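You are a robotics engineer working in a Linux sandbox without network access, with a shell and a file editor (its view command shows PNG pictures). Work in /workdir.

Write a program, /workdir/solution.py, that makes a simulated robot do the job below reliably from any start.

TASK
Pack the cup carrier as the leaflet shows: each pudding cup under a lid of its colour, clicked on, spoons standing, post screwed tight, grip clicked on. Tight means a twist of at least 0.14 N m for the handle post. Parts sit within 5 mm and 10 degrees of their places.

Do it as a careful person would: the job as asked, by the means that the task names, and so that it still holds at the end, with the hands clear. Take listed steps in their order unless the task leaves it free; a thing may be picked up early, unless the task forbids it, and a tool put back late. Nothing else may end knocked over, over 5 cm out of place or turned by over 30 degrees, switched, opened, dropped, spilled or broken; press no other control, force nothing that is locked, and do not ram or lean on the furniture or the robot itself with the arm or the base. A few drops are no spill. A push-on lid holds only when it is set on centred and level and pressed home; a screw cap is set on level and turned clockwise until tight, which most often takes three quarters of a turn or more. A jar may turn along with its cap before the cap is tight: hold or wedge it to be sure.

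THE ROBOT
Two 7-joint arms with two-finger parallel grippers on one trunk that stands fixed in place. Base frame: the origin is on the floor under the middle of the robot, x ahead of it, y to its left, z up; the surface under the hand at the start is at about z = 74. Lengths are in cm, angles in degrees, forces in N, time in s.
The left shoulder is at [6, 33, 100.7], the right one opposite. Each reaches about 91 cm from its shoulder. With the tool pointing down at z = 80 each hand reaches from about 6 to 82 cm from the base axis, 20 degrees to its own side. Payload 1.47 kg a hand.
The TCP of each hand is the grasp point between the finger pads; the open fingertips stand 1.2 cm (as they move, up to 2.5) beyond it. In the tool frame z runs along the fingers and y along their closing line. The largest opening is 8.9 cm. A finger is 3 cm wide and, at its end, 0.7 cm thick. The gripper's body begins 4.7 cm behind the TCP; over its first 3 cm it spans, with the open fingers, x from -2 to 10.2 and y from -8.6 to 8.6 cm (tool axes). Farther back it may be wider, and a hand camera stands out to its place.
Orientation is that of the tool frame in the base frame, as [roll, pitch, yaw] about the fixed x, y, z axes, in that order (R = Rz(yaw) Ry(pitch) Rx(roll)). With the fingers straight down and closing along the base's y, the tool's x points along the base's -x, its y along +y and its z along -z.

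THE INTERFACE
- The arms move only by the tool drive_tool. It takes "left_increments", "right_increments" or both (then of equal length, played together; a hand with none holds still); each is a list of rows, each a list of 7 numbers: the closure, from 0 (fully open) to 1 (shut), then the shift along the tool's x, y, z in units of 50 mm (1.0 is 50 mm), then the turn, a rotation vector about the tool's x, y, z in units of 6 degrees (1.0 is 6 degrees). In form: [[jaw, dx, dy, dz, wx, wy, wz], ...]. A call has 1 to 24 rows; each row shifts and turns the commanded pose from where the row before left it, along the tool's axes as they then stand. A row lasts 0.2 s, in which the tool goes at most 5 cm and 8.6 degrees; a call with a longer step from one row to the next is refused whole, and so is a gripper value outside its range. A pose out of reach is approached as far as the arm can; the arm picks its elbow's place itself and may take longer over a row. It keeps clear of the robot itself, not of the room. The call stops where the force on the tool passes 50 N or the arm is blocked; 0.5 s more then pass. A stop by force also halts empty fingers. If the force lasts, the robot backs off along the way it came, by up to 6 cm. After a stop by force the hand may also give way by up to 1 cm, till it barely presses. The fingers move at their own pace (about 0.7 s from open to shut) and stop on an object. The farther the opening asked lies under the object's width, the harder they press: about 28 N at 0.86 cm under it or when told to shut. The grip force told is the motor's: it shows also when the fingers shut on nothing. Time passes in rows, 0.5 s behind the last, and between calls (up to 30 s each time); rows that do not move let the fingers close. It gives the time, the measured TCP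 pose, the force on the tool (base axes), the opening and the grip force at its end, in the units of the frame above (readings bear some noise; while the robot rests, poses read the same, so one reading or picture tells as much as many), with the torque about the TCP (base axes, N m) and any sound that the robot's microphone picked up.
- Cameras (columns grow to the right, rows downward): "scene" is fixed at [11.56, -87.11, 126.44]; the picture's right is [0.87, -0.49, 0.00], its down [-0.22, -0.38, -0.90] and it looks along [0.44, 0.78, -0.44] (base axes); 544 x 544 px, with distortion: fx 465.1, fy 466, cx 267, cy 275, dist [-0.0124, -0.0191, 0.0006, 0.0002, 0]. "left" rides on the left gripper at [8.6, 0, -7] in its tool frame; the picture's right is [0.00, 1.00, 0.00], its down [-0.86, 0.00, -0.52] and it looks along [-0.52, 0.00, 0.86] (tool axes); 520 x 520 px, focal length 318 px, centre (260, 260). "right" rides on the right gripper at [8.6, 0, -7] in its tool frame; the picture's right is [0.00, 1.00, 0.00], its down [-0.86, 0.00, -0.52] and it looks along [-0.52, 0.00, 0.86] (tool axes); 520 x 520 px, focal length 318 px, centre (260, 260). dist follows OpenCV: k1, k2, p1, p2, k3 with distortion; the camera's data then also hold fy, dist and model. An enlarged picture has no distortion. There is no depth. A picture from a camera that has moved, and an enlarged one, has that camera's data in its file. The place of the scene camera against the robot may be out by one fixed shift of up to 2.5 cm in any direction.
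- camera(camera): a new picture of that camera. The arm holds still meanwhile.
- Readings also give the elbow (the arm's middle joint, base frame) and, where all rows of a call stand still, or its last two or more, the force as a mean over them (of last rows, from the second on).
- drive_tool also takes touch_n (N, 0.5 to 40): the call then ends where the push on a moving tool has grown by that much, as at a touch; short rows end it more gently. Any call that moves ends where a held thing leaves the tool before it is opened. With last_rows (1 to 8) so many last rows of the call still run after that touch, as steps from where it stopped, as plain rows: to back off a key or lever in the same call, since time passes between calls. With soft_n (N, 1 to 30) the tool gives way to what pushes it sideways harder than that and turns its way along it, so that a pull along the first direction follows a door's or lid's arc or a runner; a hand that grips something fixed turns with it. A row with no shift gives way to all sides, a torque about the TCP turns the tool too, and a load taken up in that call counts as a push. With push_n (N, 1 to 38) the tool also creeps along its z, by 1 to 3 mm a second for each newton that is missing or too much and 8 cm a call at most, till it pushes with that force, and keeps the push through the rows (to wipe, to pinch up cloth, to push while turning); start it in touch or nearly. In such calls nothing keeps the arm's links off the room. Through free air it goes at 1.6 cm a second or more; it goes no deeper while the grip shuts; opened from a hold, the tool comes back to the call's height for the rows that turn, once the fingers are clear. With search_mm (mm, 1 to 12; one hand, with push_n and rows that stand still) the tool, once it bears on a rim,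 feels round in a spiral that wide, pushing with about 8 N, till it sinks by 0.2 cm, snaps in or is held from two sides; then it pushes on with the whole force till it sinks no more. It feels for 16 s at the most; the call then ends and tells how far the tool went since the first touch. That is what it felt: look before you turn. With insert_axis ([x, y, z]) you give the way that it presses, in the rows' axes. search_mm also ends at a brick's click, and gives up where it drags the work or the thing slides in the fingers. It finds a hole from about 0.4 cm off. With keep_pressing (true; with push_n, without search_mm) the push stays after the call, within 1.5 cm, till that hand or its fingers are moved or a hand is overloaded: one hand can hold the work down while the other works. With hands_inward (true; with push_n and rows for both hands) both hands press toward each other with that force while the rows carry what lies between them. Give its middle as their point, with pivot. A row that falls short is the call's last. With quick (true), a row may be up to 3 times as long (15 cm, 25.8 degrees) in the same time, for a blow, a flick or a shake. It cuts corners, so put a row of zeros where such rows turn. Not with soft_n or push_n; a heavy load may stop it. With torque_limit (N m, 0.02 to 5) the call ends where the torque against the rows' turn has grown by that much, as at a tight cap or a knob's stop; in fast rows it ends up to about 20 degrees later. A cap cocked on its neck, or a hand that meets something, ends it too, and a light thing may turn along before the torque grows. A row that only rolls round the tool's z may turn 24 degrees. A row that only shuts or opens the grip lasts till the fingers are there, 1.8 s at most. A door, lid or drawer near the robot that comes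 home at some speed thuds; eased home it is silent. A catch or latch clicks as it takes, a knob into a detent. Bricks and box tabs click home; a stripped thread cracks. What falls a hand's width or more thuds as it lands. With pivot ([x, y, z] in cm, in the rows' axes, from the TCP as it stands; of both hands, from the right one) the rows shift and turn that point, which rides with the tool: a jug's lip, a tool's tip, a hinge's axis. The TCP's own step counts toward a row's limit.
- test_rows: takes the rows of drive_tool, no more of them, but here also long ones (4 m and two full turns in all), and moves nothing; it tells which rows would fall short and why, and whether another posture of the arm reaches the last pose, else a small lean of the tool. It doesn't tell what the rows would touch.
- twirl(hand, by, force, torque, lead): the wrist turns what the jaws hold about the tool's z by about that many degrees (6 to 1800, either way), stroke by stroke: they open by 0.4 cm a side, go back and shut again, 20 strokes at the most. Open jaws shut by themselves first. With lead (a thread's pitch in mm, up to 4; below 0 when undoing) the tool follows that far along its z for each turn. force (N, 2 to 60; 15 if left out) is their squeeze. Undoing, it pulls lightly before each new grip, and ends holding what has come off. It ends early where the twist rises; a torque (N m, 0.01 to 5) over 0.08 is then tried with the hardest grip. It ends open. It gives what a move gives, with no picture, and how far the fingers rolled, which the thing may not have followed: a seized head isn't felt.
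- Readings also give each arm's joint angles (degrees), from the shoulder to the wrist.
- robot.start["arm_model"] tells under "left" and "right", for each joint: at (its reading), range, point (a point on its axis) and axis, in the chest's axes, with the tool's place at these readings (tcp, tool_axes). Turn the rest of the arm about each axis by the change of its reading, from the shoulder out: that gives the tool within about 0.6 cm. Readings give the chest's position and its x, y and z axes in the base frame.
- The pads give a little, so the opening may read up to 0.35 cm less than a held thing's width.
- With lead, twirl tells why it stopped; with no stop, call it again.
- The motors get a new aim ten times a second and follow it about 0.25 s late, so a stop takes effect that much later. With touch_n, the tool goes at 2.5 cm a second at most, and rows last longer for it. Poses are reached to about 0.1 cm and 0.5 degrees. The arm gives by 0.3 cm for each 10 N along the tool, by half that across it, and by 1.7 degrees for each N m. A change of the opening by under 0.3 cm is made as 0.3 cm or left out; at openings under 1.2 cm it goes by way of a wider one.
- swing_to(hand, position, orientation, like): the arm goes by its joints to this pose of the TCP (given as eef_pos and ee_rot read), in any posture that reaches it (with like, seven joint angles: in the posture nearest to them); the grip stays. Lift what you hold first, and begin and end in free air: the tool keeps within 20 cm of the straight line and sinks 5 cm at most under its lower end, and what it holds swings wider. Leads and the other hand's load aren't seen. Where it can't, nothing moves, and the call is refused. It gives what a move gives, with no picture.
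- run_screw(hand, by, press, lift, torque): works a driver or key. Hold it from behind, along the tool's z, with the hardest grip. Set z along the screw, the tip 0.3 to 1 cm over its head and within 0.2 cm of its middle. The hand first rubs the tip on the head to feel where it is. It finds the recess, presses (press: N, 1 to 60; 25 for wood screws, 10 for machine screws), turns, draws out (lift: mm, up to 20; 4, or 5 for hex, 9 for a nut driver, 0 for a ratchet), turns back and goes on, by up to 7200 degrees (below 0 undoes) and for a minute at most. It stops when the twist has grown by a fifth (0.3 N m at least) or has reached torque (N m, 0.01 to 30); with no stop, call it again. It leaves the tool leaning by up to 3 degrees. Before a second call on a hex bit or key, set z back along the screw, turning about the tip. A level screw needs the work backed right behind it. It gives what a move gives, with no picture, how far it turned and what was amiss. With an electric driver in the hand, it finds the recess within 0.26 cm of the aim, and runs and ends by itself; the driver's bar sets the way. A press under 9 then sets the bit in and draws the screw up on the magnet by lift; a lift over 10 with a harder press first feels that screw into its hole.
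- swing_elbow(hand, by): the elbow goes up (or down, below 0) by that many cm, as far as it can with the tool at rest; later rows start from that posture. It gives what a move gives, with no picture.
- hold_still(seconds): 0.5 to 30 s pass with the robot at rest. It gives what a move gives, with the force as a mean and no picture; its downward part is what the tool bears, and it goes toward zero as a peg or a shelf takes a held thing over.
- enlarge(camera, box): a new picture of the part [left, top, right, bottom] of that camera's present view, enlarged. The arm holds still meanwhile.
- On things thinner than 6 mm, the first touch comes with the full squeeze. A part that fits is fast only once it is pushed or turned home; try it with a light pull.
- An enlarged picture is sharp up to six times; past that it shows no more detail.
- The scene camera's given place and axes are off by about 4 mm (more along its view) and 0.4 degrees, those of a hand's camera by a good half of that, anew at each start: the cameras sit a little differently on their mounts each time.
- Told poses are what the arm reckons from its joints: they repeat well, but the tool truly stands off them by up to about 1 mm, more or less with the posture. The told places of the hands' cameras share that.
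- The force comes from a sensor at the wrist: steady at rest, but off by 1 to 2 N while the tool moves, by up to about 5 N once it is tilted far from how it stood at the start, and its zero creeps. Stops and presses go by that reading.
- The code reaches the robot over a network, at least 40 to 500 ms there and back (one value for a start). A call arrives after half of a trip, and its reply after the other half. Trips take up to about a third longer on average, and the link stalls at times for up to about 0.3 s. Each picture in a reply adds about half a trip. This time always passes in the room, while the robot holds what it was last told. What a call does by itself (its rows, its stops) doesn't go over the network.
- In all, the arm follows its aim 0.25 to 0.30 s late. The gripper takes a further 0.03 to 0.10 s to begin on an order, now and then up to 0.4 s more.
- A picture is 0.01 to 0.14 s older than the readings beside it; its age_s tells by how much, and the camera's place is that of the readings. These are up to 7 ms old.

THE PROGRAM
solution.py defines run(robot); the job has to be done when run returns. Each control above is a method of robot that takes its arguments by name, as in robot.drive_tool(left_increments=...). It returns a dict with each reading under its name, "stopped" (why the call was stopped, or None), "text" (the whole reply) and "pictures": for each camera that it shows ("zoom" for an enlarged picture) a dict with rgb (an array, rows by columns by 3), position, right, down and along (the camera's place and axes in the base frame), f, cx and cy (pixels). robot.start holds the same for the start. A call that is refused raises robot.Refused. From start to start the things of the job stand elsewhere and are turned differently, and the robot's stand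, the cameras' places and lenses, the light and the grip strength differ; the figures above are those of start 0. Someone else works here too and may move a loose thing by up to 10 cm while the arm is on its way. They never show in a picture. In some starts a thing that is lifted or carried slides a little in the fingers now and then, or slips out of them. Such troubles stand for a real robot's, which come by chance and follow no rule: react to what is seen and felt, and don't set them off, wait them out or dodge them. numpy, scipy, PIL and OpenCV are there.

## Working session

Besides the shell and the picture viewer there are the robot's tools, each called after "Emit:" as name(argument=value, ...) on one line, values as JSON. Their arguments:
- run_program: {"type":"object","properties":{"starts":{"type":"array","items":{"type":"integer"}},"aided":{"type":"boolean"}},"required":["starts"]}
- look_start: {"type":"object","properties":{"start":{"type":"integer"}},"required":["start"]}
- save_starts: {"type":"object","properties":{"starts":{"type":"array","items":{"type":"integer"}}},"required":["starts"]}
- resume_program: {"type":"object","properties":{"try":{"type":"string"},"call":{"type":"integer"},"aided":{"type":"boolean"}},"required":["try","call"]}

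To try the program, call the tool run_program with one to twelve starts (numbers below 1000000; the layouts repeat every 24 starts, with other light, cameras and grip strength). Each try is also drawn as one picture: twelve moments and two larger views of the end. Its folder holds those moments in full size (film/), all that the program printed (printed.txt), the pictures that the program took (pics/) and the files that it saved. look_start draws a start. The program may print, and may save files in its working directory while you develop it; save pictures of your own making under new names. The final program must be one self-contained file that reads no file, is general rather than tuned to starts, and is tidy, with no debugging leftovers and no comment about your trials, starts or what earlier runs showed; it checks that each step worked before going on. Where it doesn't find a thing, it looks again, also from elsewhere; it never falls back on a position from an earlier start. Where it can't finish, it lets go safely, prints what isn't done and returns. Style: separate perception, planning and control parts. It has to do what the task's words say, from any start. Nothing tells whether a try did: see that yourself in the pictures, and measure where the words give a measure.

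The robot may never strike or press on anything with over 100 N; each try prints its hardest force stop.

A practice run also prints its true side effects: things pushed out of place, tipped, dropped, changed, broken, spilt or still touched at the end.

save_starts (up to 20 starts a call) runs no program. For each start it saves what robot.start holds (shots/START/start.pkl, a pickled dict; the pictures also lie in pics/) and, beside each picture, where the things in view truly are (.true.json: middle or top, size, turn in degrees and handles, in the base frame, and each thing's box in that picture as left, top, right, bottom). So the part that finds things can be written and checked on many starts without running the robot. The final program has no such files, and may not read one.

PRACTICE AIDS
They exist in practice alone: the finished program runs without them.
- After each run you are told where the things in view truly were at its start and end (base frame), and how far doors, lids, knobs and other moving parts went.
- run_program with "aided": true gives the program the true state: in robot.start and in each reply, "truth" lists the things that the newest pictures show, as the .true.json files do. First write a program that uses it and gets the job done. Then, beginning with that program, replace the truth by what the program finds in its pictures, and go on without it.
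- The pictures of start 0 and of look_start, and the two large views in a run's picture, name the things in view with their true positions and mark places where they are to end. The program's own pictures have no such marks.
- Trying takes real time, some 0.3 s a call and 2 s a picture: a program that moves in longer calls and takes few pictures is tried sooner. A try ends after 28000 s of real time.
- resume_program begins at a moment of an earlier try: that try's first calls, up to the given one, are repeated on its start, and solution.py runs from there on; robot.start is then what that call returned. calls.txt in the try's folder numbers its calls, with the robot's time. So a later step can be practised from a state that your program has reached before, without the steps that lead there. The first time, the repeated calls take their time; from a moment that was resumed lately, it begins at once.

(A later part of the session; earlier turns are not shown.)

```bash
cd /workdir/dev; cat src/40_views.py src/41_models.py
```

```text
# ======================================================================================
# Perception: pictures, outlines and pose fitting
# ======================================================================================

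# Mixes of red, green and blue in which a thing stands out from the grey around it.
TINTS = {"pink": (1.0, -0.9, -0.1), "yellow": (0.55, 0.45, -1.0), "brown": (1.0, -0.45, -0.55),
         "teal": (-1.0, 0.6, 0.4), "white": (0.2, 0.2, 0.2)}


class Camera:
    """A hand's camera, and what is learnt about how it really sits on its mount."""

    SPREAD = (0.22, 0.22, 0.4, 0.3, 0.3, 0.3)

    def __init__(self, picture, tool):
        self.picture, self.tool = picture, tool
        self.correction = Pose()
        self.mount = tool.inverse() @ View(picture, self, tool, MAX_OPENING).pose

    def set_error(self, error):
        self.correction = Pose(error[:3], turn(error[3:]))

    def aimed(self, point, heading, lean, distance, dip=0.0):
        """The tool pose from which the camera sees a point; dip tells how far under the picture's middle."""
        tool = tool_pose((0, 0, 0), heading, lean * Y)
        return tool.moved(point - (tool @ self.mount)(distance * unit(Z + dip * Y)))

    def field(self, opening, shape, held):
        """A test of which points of the tool frame would show beside the hand and the thing it holds."""
        view = View(self.picture, self, self.tool, opening)
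        view.hide(shape, self.tool @ held)
        return lambda points: view.shows(view.project(self.tool(points)))


class View:
    """One picture of a hand's camera."""

    def __init__(self, picture, camera, tool, opening):
        axes = np.stack([picture["right"], picture["down"], picture["along"]], 1)
        self.told = Pose(picture["position"], Rotation.from_matrix(axes).as_matrix())
        self.camera, self.tool, self.opening = camera, tool, opening
        self.f, self.centre = picture["f"], np.array([picture["cx"], picture["cy"]]) - 0.5
        self.raw = np.asarray(picture["rgb"])
        self.size = np.array(self.raw.shape[1::-1])
        self.channels = {}

    @property
    def pose(self):
        return self.told @ self.camera.correction

    def project(self, points):
        local = self.pose.inverse()(points)
        return self.centre + self.f * local[..., :2] / np.maximum(local[..., 2:], 0.5)

    def on_level(self, pixel, height):
        """Where the ray through a pixel meets a level plane."""
        pose = self.pose
        ray = pose.R @ np.append((np.asarray(pixel) - self.centre) / self.f, 1.0)
        return pose.p + ray * (height - pose.p[2]) / min(ray[2], -0.05)

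    def paint(self, image, corners, value):
        hull = cv2.convexHull(np.round(self.project(corners) * 8).astype(np.int32))
        cv2.fillConvexPoly(image, hull, value, shift=3)

    def silhouette(self, shape, pose):
        image = np.zeros(self.raw.shape[:2], np.uint8)
        for solid in shape.solids:
            self.paint(image, pose(solid), 1)
        return image > 0

    @cached_property
    def free(self):
        """Pixels that are neither on the picture's border nor behind the hand itself."""
        image = np.ones(self.raw.shape[:2], np.uint8)
        for corners in box_corners(*hand_boxes(self.opening))[:9]:
            self.paint(image, self.tool(corners), 0)
        return cv2.erode(image, np.ones((5, 5)), borderValue=0) > 0

    def hide(self, shape, pose):
        self.free &= cv2.dilate(self.silhouette(shape, pose).astype(np.uint8), np.ones((9, 9))) == 0

    def shows(self, pixels):
        u, v = np.moveaxis(np.clip(np.round(pixels), 0, self.size - 1).astype(int), -1, 0)
        return self.free[v, u]

    @cached_property
    def rgb(self):
        """The picture with the colour cast of its greys taken out and their brightness set to 100."""
        pixels = self.raw[self.free][::7].astype(np.float32) + 2
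        light = pixels.mean(1)
        pixels = pixels[(light > np.percentile(light, 15)) & (light <= np.percentile(light, 75))]
        cast = np.median(pixels / pixels.mean(1, keepdims=True), axis=0)
        return (self.raw + np.float32(2)) / cast * np.float32(100 / np.median(pixels))

    def channel(self, tint):
        """A one-channel picture in which things of this colour are bright."""
        if tint not in self.channels:
            self.channels[tint] = self.rgb @ np.float32(TINTS[tint])
        return self.channels[tint]

    @cached_property
    def masks(self):
        """For each colour of part, the pixels that have it."""
        red, green, blue = np.moveaxis(cv2.GaussianBlur(self.rgb, (0, 0), 0.8), 2, 0)
        light = (red + green + blue) / 3
        a, b = (red - green) / light, ((red + green) / 2 - blue) / light
        hue, depth = np.degrees(np.arctan2(b, a)), np.hypot(a, b)
        masks = {"pink": (hue > -10) & (hue <= 31) & (depth > 0.17) & (light > 45),
                 "brown": (hue > 31) & (hue <= 55) & (depth > 0.28) & (light < 125),
                 "yellow": (hue > 58) & (hue <= 112) & (depth > 0.29),
                 "teal": (np.abs(wrap(hue - 199)) < 20) & (depth > 0.25)}
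        return {colour: mask & self.free for colour, mask in masks.items()}

    def sample(self, image, pixels):
        pixels = pixels.astype(np.float32)
        return cv2.remap(image, pixels[..., 0], pixels[..., 1], cv2.INTER_LINEAR, borderMode=cv2.BORDER_REPLICATE)

    def depth(self, things):
        """For each pixel, roughly how far off the nearest of these (shape, pose) pairs is."""
        eye = self.pose.p
        solids = [pose(solid) for shape, pose in things for solid in shape.solids]
        solids = [(np.linalg.norm(s.mean(0) - eye), s) for s in solids
                  if ((s - eye) @ self.pose.axis).min() > 1 and np.ptp(s, axis=0).max() < 15]
        image = np.full(self.raw.shape[:2], 1e3, np.float32)
        for distance, solid in sorted(solids, key=lambda pair: -pair[0]):
            self.paint(image, solid, float(distance))
        return cv2.erode(image, np.ones((5, 5)))


def outline(shape, pose, view, inner=False, spacing=3.0):
    """Points on a shape's outline, in its own frame, and the outline's normals in the picture."""
    points, normals, hulls = [], [], []
    for solid in shape.solids:
        pixels = view.project(pose(solid))
        loop = cv2.convexHull(pixels.astype(np.float32), returnPoints=False)[:, 0]
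        ahead = np.roll(loop, -1)
        sides = pixels[ahead] - pixels[loop]
        lengths = np.linalg.norm(sides, axis=1) + 1e-9
        ends = np.cumsum(lengths)
        count = int(np.clip(ends[-1] / spacing, 8, 360 / spacing))
        along = (np.arange(count) + 0.5) * ends[-1] / count
        side = np.searchsorted(ends, along)
        rest = ((ends[side] - along) / lengths[side])[:, None]
        outward = sides[:, ::-1] * (1, -1) / lengths[:, None]
        points.append(solid[loop[side]] * rest + solid[ahead[side]] * (1 - rest))
        normals.append(outward[side])
        hulls.append((outward, (outward * pixels[loop]).sum(1)))
    eye = pose.inverse()(view.pose.p)[2]
    nearness = [-abs(solid[:, 2].mean() - eye) for solid in shape.solids]
    for i, own in enumerate(points):
        pixels, shown = view.project(pose(own)), np.ones(len(own), bool)
        for j, (outward, offsets) in enumerate(hulls):
            if j != i and (not inner or nearness[j] > nearness[i]):
                shown &= (pixels @ outward.T - offsets).max(1) > (0.7 if nearness[j] > nearness[i] else 0.0)
        points[i], normals[i] = own[shown], normals[i][shown]
    return np.concatenate(points), np.concatenate(normals)


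def find_edges(view, tint, pixels, normals, reach):
    """Offset along each normal to the clearest edge within reach, and that edge's contrast."""
    steps = np.arange(-reach - 2.5, reach + 2.6, 0.5)
    line = pixels[:, None] + steps[:, None] * normals[:, None]
    across = normals[:, None, ::-1] * (1, -1)

    def slope(name):
        profile = sum(view.sample(view.channel(name), line + k * across) for k in (-1, 0, 1)) / 3
        return -2 * gaussian_filter1d(profile, 1.6, axis=1, order=1)

    contrast = np.abs(slope("white")) if tint is None else slope(tint)
    if tint not in (None, "white"):
        contrast = np.where(contrast > 0, np.hypot(contrast, np.minimum(np.abs(slope("white")), 2 * contrast)), 0)
    strength = np.tanh(contrast / 2.5) if tint is None else contrast  # glints are not to outshine an outline
    weighted = np.where(np.abs(steps) <= reach, strength * np.exp(-0.7 * (steps / reach) ** 2), -np.inf)
    weighted[:, 1:-1][(contrast[:, 1:-1] < contrast[:, :-2]) | (contrast[:, 1:-1] < contrast[:, 2:])] = -np.inf
    best, rows = weighted.argmax(1).clip(1, len(steps) - 2), np.arange(len(pixels))
    before, peak, after = (contrast[rows, best + k] for k in (-1, 0, 1))
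    shift = np.clip((after - before) / (2 * np.maximum(2 * peak - before - after, 1e-6)), -0.5, 0.5)
    return steps[best] + 0.5 * shift, np.where(np.isfinite(weighted[rows, best]), peak, 0.0)


class Model:
    """How a thing looks: its shape, its colour if it has one, and how deep it stands in a holder."""

    def __init__(self, shape, tint, sunk=-1.0):
        self.shape, self.tint, self.sunk = shape, tint, sunk

    def edges(self, pose, view):
        points, normals = outline(self.shape, pose, view, inner=self.tint is None)
        return points[points[:, 2] > self.sunk], normals[points[:, 2] > self.sunk]


class Evidence:
    """Some views of a thing, less whatever known things hide in them."""

    def __init__(self, model, views, others=()):
        self.model = model
        self.views, self.others, self.depths = views, others, {}

    def visible(self, view, points):
        """Which of these points a view shows."""
        pixels = view.project(points)
        shown = view.shows(pixels)
        if self.others and shown.any():
            if view not in self.depths:
                self.depths[view] = view.depth(self.others)
            u, v = np.round(pixels[shown]).astype(int).T
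            shown[shown] = self.depths[view][v, u] > np.linalg.norm(points[shown] - view.pose.p, axis=1)
        return shown

    def colour_share(self, pose):
        """How much of the thing's place in the views has its colour."""
        points = self.model.shape.surface
        points = pose(points[points[:, 2] > self.model.sunk] * (0.8, 0.8, 1.0))
        hits = [view.masks[self.model.tint][tuple(np.round(view.project(points[self.visible(view, points)]))
                                                  .astype(int).T[::-1])] for view in self.views]
        return np.concatenate(hits + [[False]]).mean()

    def measure(self, pose, reach):
        """For each view: the visible outline points, their normals, and the edges found near them."""
        for view in self.views:
            middle = view.pose.inverse()(pose(self.model.shape.middle))
            if middle[2] < 4 or np.abs(middle[:2]).max() - self.model.shape.radius > 0.85 * middle[2]:
                continue
            points, normals = self.model.edges(pose, view)
            points = pose(points)
            pixels, shown = view.project(points), self.visible(view, points)
            if shown.sum() >= 6:
                offsets, contrast = find_edges(view, self.model.tint, pixels[shown], normals[shown], reach)
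                yield view, points[shown], normals[shown], offsets, contrast

    def match(self, pose, tolerance=1.2):
        """The share of the visible outline that lies on an edge, and the number of points seen."""
        hits = [(np.abs(offsets) < tolerance) & (contrast > 1.5)
                for *_, offsets, contrast in self.measure(pose, 3.0)]
        hits = np.concatenate(hits) if hits else np.zeros(0)
        return (hits.mean() if len(hits) else 0.0), len(hits)

    def match_all_round(self, pose, tolerance):
        """Like match, but edges of all directions count alike, so that two straight lines are not enough."""
        hits, seen = np.zeros((2, 3))
        for _, _, normals, offsets, contrast in self.measure(pose, 3.0):
            doubled = (normals @ (1, 1j)) ** 2
            groups = np.minimum(np.abs(np.angle(doubled / doubled.mean(), deg=True)) // 60, 2).astype(int)
            hits += np.bincount(groups, (np.abs(offsets) < tolerance) & (contrast > 1.5), 3)
            seen += np.bincount(groups, minlength=3)
        return np.mean((hits + 0.5) / (seen + 2)), seen.sum()

    def score(self, pose, tolerance=1.5, enough=30):
        """How well the views bear a pose out, from 0 to 1."""
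        share, count = (self.match if self.model.tint else self.match_all_round)(pose, tolerance)
        share *= min(1.0, count / enough)
        return share * min(1.0, self.colour_share(pose) / 0.5) if self.model.tint else share

    def fit(self, guess, spread, reaches=(10, 6, 4, 2.5, 2), axes=np.eye(3), pivot=None):
        """The pose near a guess that puts the outline on the edges.

        The spread tells how far the guess may be off: three shifts along the axes, three turns about them.
        """
        pivot = guess(self.model.shape.middle) if pivot is None else pivot
        firmness, state, pose = np.maximum(spread, 1e-4) ** -2.0, np.zeros(6), guess
        for reach in reaches:
            rows, gaps, weights = [], [], []
            for view, points, normals, offsets, contrast in self.measure(pose, reach):
                local = view.pose.inverse()(points)
                slant = (normals * local[:, :2]).sum(1) / local[:, 2]
                push = np.column_stack([normals, -slant]) * view.f / local[:, 2:] @ view.pose.R.T @ axes
                lever = (points - pivot) @ axes - state[:3]
                rows.append(np.hstack([push, np.radians(np.cross(lever, push))]))
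                gaps.append(offsets)
                weights.append(np.clip(contrast / 4 - 0.25, 0, 1) * min(0.4, 24 / len(offsets)))
            if not rows:
                break
            rows, gaps, weights = np.vstack(rows), np.concatenate(gaps), np.concatenate(weights)
            step = np.zeros(6)
            for scale in np.geomspace(reach, max(reach / 5, 0.5), 5):
                trust = weights / (1 + ((gaps - rows @ step) / scale) ** 2) / max(1.0, reach / 2.5) ** 2
                step = np.linalg.solve(rows.T * trust @ rows + np.diag(firmness),
                                       rows.T @ (trust * gaps) - firmness * state)
            state += step
            pose = guess.turned(axes @ state[3:], pivot).moved(axes @ state[:3])
        return pose


class DrawnModel(Model):
    """A thing known by fixed edges: points on them, and directions from their bright to their dark side."""

    def __init__(self, shape, lines):
        super().__init__(shape, "white")
        self.points, self.tangents, self.darker = (np.concatenate(column) for column in zip(*lines))

    def edges(self, pose, view):
        pixels = view.project(pose(self.points))
        normals = (view.project(pose(self.points + 0.01 * self.tangents)) - pixels)[:, ::-1] * (1, -1)
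        side = ((view.project(pose(self.points + 0.01 * self.darker)) - pixels) * normals).sum(1)
        return self.points, normals * (np.sign(side) / (np.linalg.norm(normals, axis=1) + 1e-9))[:, None]


def circle_line(at, height, radius, count, bright_inside):
    outward = lathe((1.0, 0.0), sides=count)
    return np.array([*at, height]) + radius * outward, np.cross(Z, outward), outward * (1 if bright_inside else -1)


def straight_line(a, b, darker, count):
    return np.linspace(a, b, count), np.tile(unit(np.subtract(b, a)), (count, 1)), np.tile(darker, (count, 1))


def carrier_model():
    lines = [circle_line(at, RING_TOP, radius, 28, outer)
             for at in RINGS for radius, outer in ((2.69, True), (2.29, False))]
    lines += [circle_line(at, SOCKET_TOP - depth, radius, 12, outer)
              for at in SOCKETS for radius, depth, outer in ((0.85, 0.0, True), (0.47, 0.15, False))]
    corner = np.append(PLATE_HALF, PLATE_TOP - 0.1)
    for s in (1, -1):
        lines.append(straight_line(corner * (s, -0.9, 1), corner * (s, 0.9, 1), s * X, 20))
        lines.append(straight_line(corner * (-0.9, s, 1), corner * (0.9, s, 1), s * Y, 14))
    return DrawnModel(CARRIER, lines)


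def scan(model, views, turns, low, high, height, step, count=4, points_used=140):
    """The poses on a level grid at which a model's outline best follows the edges in some views."""
    xs, ys = np.arange(low[0], high[0], step), np.arange(low[1], high[1], step)
    votes, seen = np.zeros((2, len(turns), len(xs), len(ys)))
    tile = max(1, round(9.0 / step))
    for view in views:
        blur = max(0.8, 0.45 * step * view.f / (view.pose.p[2] - height))
        image = cv2.GaussianBlur(np.log(view.channel("white")), (0, 0), blur)
        slope = np.stack([cv2.Sobel(image, -1, 1, 0), cv2.Sobel(image, -1, 0, 1)], 2) * blur / 8
        slope /= np.linalg.norm(slope, axis=2, keepdims=True) + 0.02
        field = np.dstack([slope, np.ones_like(image)]) * view.free[..., None]
        for (k, R), i, j in itertools.product(enumerate(turns), range(0, len(xs), tile), range(0, len(ys), tile)):
            cell = k, slice(i, i + tile), slice(j, j + tile)
            places = np.stack(np.meshgrid(xs[cell[1]], ys[cell[2]], [height], indexing="ij"), -1)[:, :, 0]
            middle = Pose(places.mean((0, 1)), R)
            if np.abs(view.project(middle.p) - view.centre).max() > view.size[0]:
                continue
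            points, normals = model.edges(middle, view)
            keep = slice(None, None, 1 + len(points) // points_used)
            found = view.sample(field, view.project(places.reshape(-1, 1, 3) + points[keep] @ R.T))
            agreement = -(found[..., :2] * normals[keep]).sum(2)
            if model.tint is None:
                agreement = np.abs(agreement) - np.abs((found[..., 1::-1] * (1, -1) * normals[keep]).sum(2))
            votes[cell] += agreement.mean(1).reshape(places.shape[:2])
            seen[cell] += found[..., 2].mean(1).reshape(places.shape[:2])
    score = votes / (seen + 0.7)
    peaks = np.argwhere(score >= maximum_filter(score, (3, 7, 7)))
    peaks = sorted(peaks, key=lambda peak: -score[tuple(peak)])[:count]
    return [Pose((xs[i], ys[j], height), turns[k]) for k, i, j in peaks]


CARRIER_MODEL = carrier_model()


def calibrate(views, carrier):
    """Learns the cameras' mounts from views of the carrier at its known height; gives the carrier's pose."""
    marks, sightings = CARRIER_MODEL.points[::5], []
    for view in views:
        evidence = Evidence(CARRIER_MODEL, [view])
        pose = evidence.fit(carrier, (1, 1, 1, 1, 1, 2), (14, 12, 9, 6, 4, 3, 2, 2))
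        share, count = evidence.match(pose)
        if share > 0.55 and count > 200:
            pixels = view.project(pose(marks))
            sightings.append((view, marks[view.shows(pixels)], pixels[view.shows(pixels)]))
    cameras = list(dict.fromkeys(view.camera for view, *_ in sightings))

    def apply(state):
        for camera, error in zip(cameras, state[3:].reshape(-1, 6)):
            camera.set_error(error)
        return carrier.turned(state[2] * Z).moved(flat(state))

    def misfit(state):
        pose = apply(state)
        gaps = [(view.project(pose(shown)) - pixels).ravel() * 0.3 for view, shown, pixels in sightings]
        return np.concatenate(gaps + [state[:3] * 0.1] + list(state[3:].reshape(-1, 6) / Camera.SPREAD))

    return apply(least_squares(misfit, np.zeros(3 + 6 * len(cameras))).x)
```

```bash
cd /workdir/dev; cat src/50_scene.py
```

```text
# ======================================================================================
# Perception: the scene
# ======================================================================================


class Part:
    """One of the things to be packed."""

    def __init__(self, kind, colour, pose, standing):
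        self.kind, self.shape, self.colour, self.pose = kind, kind.shape, colour, pose
        self.standing = standing  # upright on something level
        self.score = 0.0  # how well the last pictures bore this pose out
        self.seat = None
        self.label_votes, self.label_read = np.zeros(180), False

    def __str__(self):
        return f"{self.colour} {self.kind.name}" if self.colour in FLAVOURS else self.kind.name

    @property
    def middle(self):
        return self.pose(self.shape.middle)

    @property
    def model(self):
        sunk = self.standing and (self.kind is SPOONS or self.kind is CUPS and self.seat)
        return Model(self.shape, self.colour, self.kind.entry + 0.4 if sunk else -1.0)

    def spread(self, shift):
        """How far its pose may be off, along and about its own axes, if it may have shifted that much."""
        if self.standing:
            return shift, shift, 0.0, 0.0, 0.0, 10 * shift * (self.kind is GRIPS)
        return shift, shift, shift, 12 * shift, 12 * shift, 12 * shift * (self.kind in (SPOONS, GRIPS))


class Seat:
    """The place of one part in the carrier's frame, perhaps on top of another seat."""

    def __init__(self, kind, at, colour=None, base=None, rise=0.0):
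        self.kind, self.colour, self.base = kind, colour, base
        self.pose = upright((*at, PLATE_TOP + rise))
        self.part, self.tries = None, 0

    def __str__(self):
        return f"{self.colour + ' ' if self.colour else ''}{self.kind.name} at {self.pose.p[:2].tolist()}"

    def takes(self, part):
        return self.part is None and part.kind is self.kind and self.colour in (None, part.colour)


def seats_for(pattern):
    """All seats, given the colour for each ring."""
    cups = [Seat(CUPS, at, colour) for at, colour in zip(RINGS, pattern)]
    lids = [Seat(LIDS, at, cup.colour, cup, LID_ON_CUP) for at, cup in zip(RINGS, cups)]
    post = Seat(POSTS, (0, 0))
    return cups + lids + [Seat(SPOONS, at) for at in SOCKETS] + [post, Seat(GRIPS, (0, 0), None, post, GRIP_ON_POST)]


class Scene:
    """All that is known of the table."""

    def __init__(self, carrier):
        self.carrier = self.board = carrier
        self.board_low, self.board_high = np.append(-PLATE_HALF, -BOARD_THICKNESS), np.append(PLATE_HALF, 0.0)
        self.leaflet = None
        self.holders, self.rack = [], []
        self.parts, self.seats = [], []

    @property
    def board_level(self):
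        return self.board.p[2]

    @property
    def table_level(self):
        return self.board.p[2] - BOARD_THICKNESS

    def move_carrier(self, pose):
        change, self.carrier = pose @ self.carrier.inverse(), pose
        for part in self.parts:
            if part.seat:
                part.pose = change @ part.pose

    def seat_pose(self, seat):
        pose = self.carrier @ seat.pose
        if seat.base and seat.base.part:
            return pose.moved(flat(seat.base.part.pose.p - pose.p))
        return pose

    def fill(self, seat, part):
        seat.part, part.seat = part, seat

    def unseat(self, part):
        if part.seat:
            part.seat.part = part.seat = None

    def forget(self, part):
        self.unseat(part)
        self.parts.remove(part)

    def loose(self, kind):
        return [part for part in self.parts if part.kind is kind and not part.seat]

    def lacks(self, kind, colour=None):
        """Whether there are fewer such parts than seats for them."""
        return (sum(part.kind is kind and colour in (None, part.colour) for part in self.parts)
                < sum(seat.kind is kind and colour in (None, seat.colour) for seat in self.seats))

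    def is_complete(self):
        return not any(self.lacks(seat.kind, seat.colour) for seat in self.seats)

    def things(self, *but):
        """Every known thing but these parts, as (shape, pose)."""
        things = [(CARRIER, self.carrier)] + [(HOLDER, pose) for pose in self.holders]
        things += [(LEAFLET, self.leaflet)] if self.leaflet else []
        return things + [(part.shape, part.pose) for part in self.parts if part not in but]

    def is_blocked(self, pose, part):
        """Whether a loose part is in the way of a part in this pose."""
        trial = Part(part.kind, part.colour, pose, True)
        return any(contact(trial, other) > 0 for other in self.parts if other is not part and not other.seat)

    def has_room_for(self, part):
        """Whether a part that seems to be seen could really be there."""
        points = part.pose(part.shape.corners)
        behind, across, _ = self.leaflet.inverse()(points).T
        if ((behind > 0.3) & (np.abs(across) < LEAFLET.corners[:, 1].max() - 0.5)).any():
            return False
        if part.standing and abs((self.floor(part.pose.p) or 0.0) - part.pose.p[2]) > 0.1:
            return False
        return points[:, 2].min() > self.table_level - 0.7 and all(contact(part, other) < 0.15 for other in self.parts)

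    def inside_board(self, point):
        """How far inside the board's outline a point lies."""
        local = self.board.inverse()(point)
        return min((local - self.board_low)[:2].min(), (self.board_high - local)[:2].min())

    def is_on_table(self, point):
        """Whether a part could lie there: on the board, just before it, or beside or behind it."""
        return self.inside_board(point) > -22 and self.board.inverse()(point)[0] > self.board_low[0] - 4

    def floor(self, point):
        """The height at which a part would stand there, or None where it would tip off the board."""
        if (np.abs(self.carrier.inverse()(point)[:2]) < PLATE_HALF).all():
            return self.board_level + PLATE_TOP
        inside = self.inside_board(point)
        return self.board_level if inside > -0.3 else self.table_level if inside < -1.9 else None


def find_carrier(views, level, others=()):
    """The carrier's pose from views straight down, or None."""
    spots = np.array([view.on_level(view.centre, level) for view in views])
    evidence, found = Evidence(CARRIER_MODEL, views, others), []
    for guess in scan(CARRIER_MODEL, views, [turn(yaw * Z) for yaw in range(-28, 29, 4)],
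                      spots.min(0) - 16, spots.max(0) + 16, level, 0.6, 2):
        pose = evidence.fit(guess, (1, 1, 1.5, 0, 0, 3), (5, 4, 3, 2))
        share, count = evidence.match(pose, 2.0)
        if share > 0.5 and count > 250:
            found.append((share, pose))
    return max(found, key=lambda pair: pair[0])[1] if found else None


def track_carrier(scene, views, held=None):
    """The carrier's pose as these views show it, or None if it is not about where it was."""
    evidence = Evidence(CARRIER_MODEL, views, scene.things(held)[1:])
    pose = evidence.fit(scene.carrier, (0.3, 0.3, 0.05, 0, 0, 1.0), (8, 5, 3, 2, 2))
    share, count = evidence.match(pose, 1.5)
    return pose if share > 0.45 and count > 50 else None


def find_board(scene, views):
    """Sets the board's extent: on each side, the first long straight edge outside the carrier."""
    for axis, side in itertools.product((0, 1), (1, -1)):
        offsets = np.arange(PLATE_HALF[axis] + 1.5, (26.0, 56.0)[axis], 0.08)
        grid = np.zeros((len(offsets), 120, 3))
        grid[..., axis] = side * offsets[:, None]
        grid[..., 1 - axis] = np.linspace(-1, 1, 120) * (30.0, 12.0)[axis]
        slopes, counts = np.zeros((2, len(offsets), 120))
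        for view in views:
            pixels = view.project(scene.board(grid))
            light = np.log(view.sample(view.channel("white"), pixels))
            slopes += np.abs(gaussian_filter1d(light, 1.5, axis=0, order=1)) * view.shows(pixels)
            counts += view.shows(pixels)
        strength = np.percentile(slopes / np.maximum(counts, 1), 35, axis=1)
        strength /= np.median(strength[strength > 0])
        least = max(2.8, (0.05, 0.5)[axis] * strength.max())
        peaks = (strength >= maximum_filter(strength, 13)) & (strength >= min(least, strength.max()))
        (scene.board_high if side > 0 else scene.board_low)[axis] = side * offsets[peaks.argmax()]


def find_leaflet(scene, views):
    """The leaflet's pose, or None."""
    half = LEAFLET.corners[:, 1].max() * Y
    model = DrawnModel(LEAFLET, [straight_line(0.97 * half, -0.97 * half, -Z, 50),
                                 straight_line(half + Z, half + 12 * Z, Y, 30),
                                 straight_line(Z - half, 12 * Z - half, -Y, 30)])
    turns = [turn(yaw * Z) @ turn(LEAFLET_LEAN * Y) for yaw in range(-20, 21, 2)]
    evidence, centre = Evidence(model, views), scene.carrier.p
    poses = [evidence.fit(guess, (1.5, 1.5, 0.3, 0, 1.0, 3), (8, 5, 3, 2), pivot=guess.p)
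             for guess in scan(model, views, turns, centre + (13, -22, 0), centre + (29, 22, 0),
                               scene.table_level + LEAFLET_FOOT, 0.8, 3)]
    best = max(poses, key=lambda pose: evidence.match(pose, 1.5)[0])
    return best if evidence.match(best, 1.5)[0] > 0.55 else None


def read_pattern(scene, views):
    """The colour for each ring as the leaflet's view from above shows it, or None."""
    pattern, patch = [], lathe((0.3, 0), (0.55, 0), sides=12)[:, ::-1]
    for disc in LEAFLET_DISCS:
        votes = dict.fromkeys(FLAVOURS, 0)
        for view in views:
            pixels = view.project(scene.leaflet(disc + patch))
            if view.shows(pixels).all():
                red, green, blue = np.median(view.sample(view.rgb, pixels[None])[0], axis=0)
                hue = bearing((red - green, (red + green) / 2 - blue))
                if red > 1.2 * blue:
                    votes["pink" if hue < 33 else "brown" if hue < 57 else "yellow"] += 1
        pattern.append(max(votes, key=votes.get) if any(votes.values()) else None)
    return pattern if all(pattern) else None


def refine(part, evidence, shift, reaches):
    """Fits a part's pose to the views; gives how well they bear it out, from 0 to 1."""
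    axes = upright(part.pose.p, part.pose.yaw).R if part.standing else part.pose.R
    part.pose = evidence.fit(part.pose, part.spread(shift), reaches, axes, part.pose.p if part.standing else None)
    part.score = evidence.score(part.pose)
    return part.score


def track(scene, part, views, held=None):
    """Fits the place of a part, at its known height, to close views; tells whether it is there."""
    base = part.seat.base.part if part.seat and part.seat.base else None
    evidence = Evidence(part.model, views, scene.things(part, base, held))
    if part.kind is SPOONS and part.standing:
        evidence.others = ()
        return evidence.colour_share(part.pose) > 0.2
    spread = (0.3, 0.3, 0.0, 0.0, 0.0, 3.0 * (part.kind is GRIPS or not part.standing))
    part.pose = evidence.fit(part.pose, spread, (14, 10, 7, 5, 3, 2))
    part.score = evidence.score(part.pose)
    return part.score > 0.4


def locate_load(load, view):
    """The pose of a held part in the tool frame, as a picture of that hand shows it."""
    evidence, tool = Evidence(Model(load.part.shape, load.part.colour), [view]), view.tool
    guess, pads = tool @ load.pose, tool((0, 0, fingertip(load.grasp.width) - 1))
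    firm = evidence.fit(guess, (0.2, 0.2, 0.02, 0.3, 0.3, 0.5), (10, 7, 5, 3, 2, 2), tool.R, pads)
    slid = [evidence.fit(guess.moved(-drop * Z), (0.25, 0.2, 0.5, 0.3, 5.0, 0.5), (18, 14, 10, 7, 5, 3, 2, 2),
                         tool.R, pads) for drop in (0.0, 0.7, 1.4)]
    scores = np.array([evidence.match(pose, 1.5)[0] for pose in [firm] + slid]) + (0.12, 0.0, 0.0, 0.0)
    return tool.inverse() @ ([firm] + slid)[scores.argmax()]


def best_cover(shape, turns, places, views, masks):
    """Of all these turns and places of a shape's bulk, the pose that lies most on the masks, and by how much."""
    points, bulk = shape.surface[::max(1, len(shape.surface) // 60)], shape.surface.mean(0)
    cloud = (places[:, None, None] + (points - bulk) @ turns.transpose(0, 2, 1)).reshape(-1, len(points), 3)
    cover = seen = 0.0
    for view, mask in zip(views, masks):
        pixels = view.project(cloud)
        cover, seen = cover + view.sample(mask, pixels).mean(1), seen + view.shows(pixels).mean(1)
    score = cover / (seen + 0.2)
    place, R = divmod(score.argmax(), len(turns))
    return Pose(places[place] - turns[R] @ bulk, turns[R]), score.max()


def explain_blob(scene, colour, view, pixel, views):
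    """The part that best accounts for a patch of colour, and how well; a standing one is tried first."""
    spot = view.on_level(pixel, scene.board_level + 3)
    views = [other for other in views if np.abs(other.project(spot) - other.centre).max() < 0.6 * other.size[0]]
    masks = [cv2.GaussianBlur(other.masks[colour].astype(np.float32), (0, 0), 1.5) for other in views]
    sight = Evidence(None, views, scene.things())
    best = (0.0, None)
    for standing, kind in itertools.product((True, False), KINDS_OF_COLOUR[colour]):
        if not standing and best[0] > 0.9:
            break
        heights = scene.table_level + kind.shape.surface[:, 2].min() + np.arange(0.5, 11.0, 0.6)
        for rest in [np.eye(3)] + ([] if standing else kind.rests):
            yaws = [scene.board.yaw] if abs(rest[2, 2]) > 0.99 else range(0, 360, 12)
            guess, cover = best_cover(kind.shape, np.array([turn(yaw * Z) @ rest for yaw in yaws]),
                                      np.array([view.on_level(pixel, height) for height in heights]), views, masks)
            floor = scene.floor(guess.p)
            if cover < 0.25 or standing and floor is None:
                continue
            if standing:
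                bulk = kind.shape.surface[:, 2].mean() + (1.8 if kind is SPOONS else 0.0)
                guess = Pose(view.on_level(pixel, floor + bulk) - bulk * Z, guess.R)
            part = Part(kind, colour, guess, standing)
            sight.model = part.model
            share = refine(part, sight, 1.0, (10, 8, 6, 4, 3, 2))
            share += 0.12 if standing else -0.1 * (part.pose.tilt > 120)
            if share > best[0] and scene.has_room_for(part):
                best = (share, part)
    return best


def find_parts(scene, views, near=None):
    """Adds the coloured parts that these views show, anywhere or near a point, and that the scene doesn't hold."""
    known = [np.zeros(view.free.shape, bool) for view in views]

    def account_for(shape, pose):
        for image, view in zip(known, views):
            image |= cv2.dilate(view.silhouette(shape, pose).astype(np.uint8), np.ones((5, 5))) > 0

    for thing in scene.things()[1:]:
        account_for(*thing)
    for colour, kinds in KINDS_OF_COLOUR.items():
        tried = [~view.masks[colour] for view in views]
        while True:
            blobs = []
            for i, view in enumerate(views):
                _, labels, stats, centres = cv2.connectedComponentsWithStats((~tried[i] & ~known[i]).astype(np.uint8))
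                for label in np.flatnonzero(stats[1:, cv2.CC_STAT_AREA] > 60) + 1:
                    spot = view.on_level(centres[label], scene.board_level + 2)
                    area = stats[label, cv2.CC_STAT_AREA] * ((view.pose.p[2] - spot[2]) / view.f) ** 2
                    sought = scene.is_on_table(spot) if near is None else np.linalg.norm(spot - near) < 7
                    if (1.2 if colour == "teal" else 7.0) < area < 80 and sought:
                        off_centre = np.linalg.norm(centres[label] - view.centre) / view.f
                        blobs.append((off_centre - min(area, 15) / 15, i, labels == label, centres[label]))
            if not blobs:
                break
            _, i, blob, pixel = min(blobs, key=lambda item: item[0])
            tried[i] |= blob
            share, part = explain_blob(scene, colour, views[i], pixel, views)
            if share > 0.6:
                scene.parts.append(part)
                account_for(part.shape, part.pose)
                if part.kind is CUPS:
                    read_label(scene, part, views)


def contact(a, b):
    """The share of one part's surface that lies against another part."""
    if np.linalg.norm(a.middle - b.middle) > a.shape.radius + b.shape.radius:
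        return 0.0
    return np.mean(cKDTree(a.pose(a.shape.surface)).query(b.pose(b.shape.surface))[0] < 0.45)


def sharp_spots(scene, views, count):
    """Where on the table the views show most sharp edges that nothing known accounts for."""
    low, cell = scene.board.p[:2] + scene.board_low[:2] + (0.5, -16), 0.5
    size = np.ceil(((scene.board_high - scene.board_low)[:2] + (16, 32)) / cell).astype(int)
    grid = np.dstack([*(low[:, None, None] + cell * np.indices(size)), np.full(size, scene.board_level + 1)])
    edges, seen = np.zeros((2, *size))
    corners = box_corners(scene.board_low[None], scene.board_high[None])[0]
    near_side = corners[:4].repeat(2, 0) * (1, 1.5, 1) - np.tile([[0, 0, 0], [5, 0, 0]], (4, 1))
    for view in views:
        known = sum(view.silhouette(*thing) for thing in scene.things()).astype(np.uint8)
        for side in (near_side, corners[[4, 5, 6, 7]], corners[[0, 1, 4, 5]], corners[[2, 3, 6, 7]]):
            view.paint(known, scene.board(side), 1)
        light = np.log(view.channel("white") + 10)
        slopes = [np.hypot(*np.gradient(cv2.GaussianBlur(light, (0, 0), blur))) for blur in (1.0, 3.0)]
        sharp = np.clip(slopes[0] - 1.3 * slopes[1] - 0.005, 0, 0.04) * view.free
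        sharp[cv2.dilate(known, np.ones((9, 9))) > 0] = 0
        pixels = view.project(grid)
        edges += view.sample(cv2.GaussianBlur(sharp, (0, 0), 2.0), pixels) * view.shows(pixels)
        seen += view.shows(pixels)
    heat = gaussian_filter(edges / (seen + 1), 2.0 / cell)
    peaks = np.argwhere(heat >= maximum_filter(heat, 13))
    return [grid[tuple(peak)] for peak in sorted(peaks, key=lambda peak: -heat[tuple(peak)])[:count]]


def colourless_at(scene, kind, views, rest, low, high, floor):
    """Candidates for the post or the grip resting in this way on this floor, between two corners."""
    model, standing = Model(kind.shape, None), rest[2, 2] > 0.99
    evidence = Evidence(model, views, scene.things())
    yaws = range(0, 360 if abs(rest[2, 2]) < 0.99 else 1 if kind is POSTS else 180, 12)
    height = floor - kind.shape.lowest(Pose(R=rest))
    for guess in scan(model, views, [turn(yaw * Z) @ rest for yaw in yaws], low, high, height,
                      0.3 if len(yaws) == 1 else 0.4, 6 if len(yaws) == 1 else 2, 90):
        part = Part(kind, None, guess, standing)
        refine(part, evidence, 0.4, (4, 3, 2, 2))
        part.score = evidence.score(part.pose, 1.0, 100) + 0.05 * standing
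        if scene.has_room_for(part):
            yield part


def find_colourless(scene, kind, views, near=None):
    """The post or the grip, standing or else lying, found by its edges; or None."""
    found = []
    if kind is POSTS and near is None:
        found += colourless_at(scene, kind, views, np.eye(3), *scene.board([scene.board_low, scene.board_high]),
                               scene.board_level)
    for spot in sharp_spots(scene, views, 6) if near is None else [near]:
        if any(part.score > (0.5 if kind is POSTS else 0.75) for part in found):
            break
        close = sorted(views, key=lambda view: np.linalg.norm(view.pose.inverse()(spot) * (2, 2, 1)))[:5]
        floors = {scene.floor(spot + shift) for shift in (2 * X, -2 * X, 2 * Y, -2 * Y)} - {None}
        reach = 1 + kind.shape.radius * 0.8
        for rest, floor in itertools.product([np.eye(3)] + kind.rests, floors):
            found += colourless_at(scene, kind, close, rest, spot - reach, spot + reach, floor)
    best = max(found, key=lambda part: part.score, default=None)
    return best if best and best.score > 0.5 else None


def is_doubtful(scene, part):
    """Whether a part that was found from afar needs a closer look."""
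    if part.kind in (POSTS, SPOONS) and part.standing:
        return False
    return not part.standing or part.score < 0.75 or scene.inside_board(part.pose.p) < 1.0


def find_again(scene, part, views):
    """Puts in the place of a doubtful part whatever these views show there."""
    scene.forget(part)
    if part.colour:
        find_parts(scene, views, part.middle)
    else:
        scene.parts += filter(None, [find_colourless(scene, part.kind, views, part.middle)])


def drop_missing(scene, views):
    """Takes from the scene the parts that these views show to be gone."""
    covered = [seat.base.part for seat in scene.seats if seat.base and seat.part]
    for part in [part for part in scene.parts if part not in covered]:
        evidence = Evidence(part.model, views, scene.things(part, *covered))
        if evidence.match(part.pose)[1] < 40:
            continue
        trial = Part(part.kind, part.colour, part.pose, part.standing)
        trial.seat = part.seat
        there = refine(trial, evidence, 0.3, (5, 3, 2)) > (0.2 if part.kind is SPOONS else 0.35)
        if not there or np.linalg.norm(trial.middle - part.middle) > 0.6:
            scene.forget(part)


def update_parts(scene, views):
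    drop_missing(scene, views)
    find_parts(scene, views)
    for kind in (POSTS, GRIPS):
        if scene.lacks(kind):
            scene.parts += filter(None, [find_colourless(scene, kind, views)])


def read_label(scene, cup, views):
    """Gathers where round a cup's wall its white label is; turns the cup's frame so that it is the front."""
    count, others = len(cup.label_votes), scene.things(cup)
    wall = cup.pose(lathe((2.24, 2.55), (2.28, 2.95), (2.32, 3.35), sides=count)).reshape(3, count, 3)
    outward = lathe((1.0, -0.1), sides=count) @ cup.pose.R.T
    for view in views:
        sight = view.pose.p - wall
        distance = np.linalg.norm(sight, axis=2)
        facing = (sight * outward).sum(2) / distance
        pixels = view.project(wall)
        shown = view.shows(pixels) & (facing > 0.12) & (view.sample(view.depth(others), pixels) > distance)
        if shown.any():
            tint = view.sample(view.channel(cup.colour), pixels) / view.sample(view.rgb, pixels).mean(2)
            pale = np.clip((0.3 - tint) / 0.15, -1, 1)
            cup.label_votes += (pale * shown * (facing - 0.1) * (20 / distance) ** 3).mean(0)
    half = round(LABEL_HALF_WIDTH * count / 360)
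    scores = sum(np.roll(cup.label_votes, k) for k in range(-half, half + 1))
    shift = int(gaussian_filter1d(scores, 2.0, mode="wrap").argmax()) - count // 2
    cup.pose = cup.pose @ upright((0, 0, 0), shift * 360 / count)
    cup.label_votes = np.roll(cup.label_votes, -shift)
    for view in views:
        eye = cup.pose.inverse()(view.pose.p) - 3 * Z
        edge_on = abs(abs(bearing(-eye)) - LABEL_HALF_WIDTH) < 32
        cup.label_read |= bool(edge_on and angle_between(eye, Z) > 23 and np.linalg.norm(eye) < 30)
```

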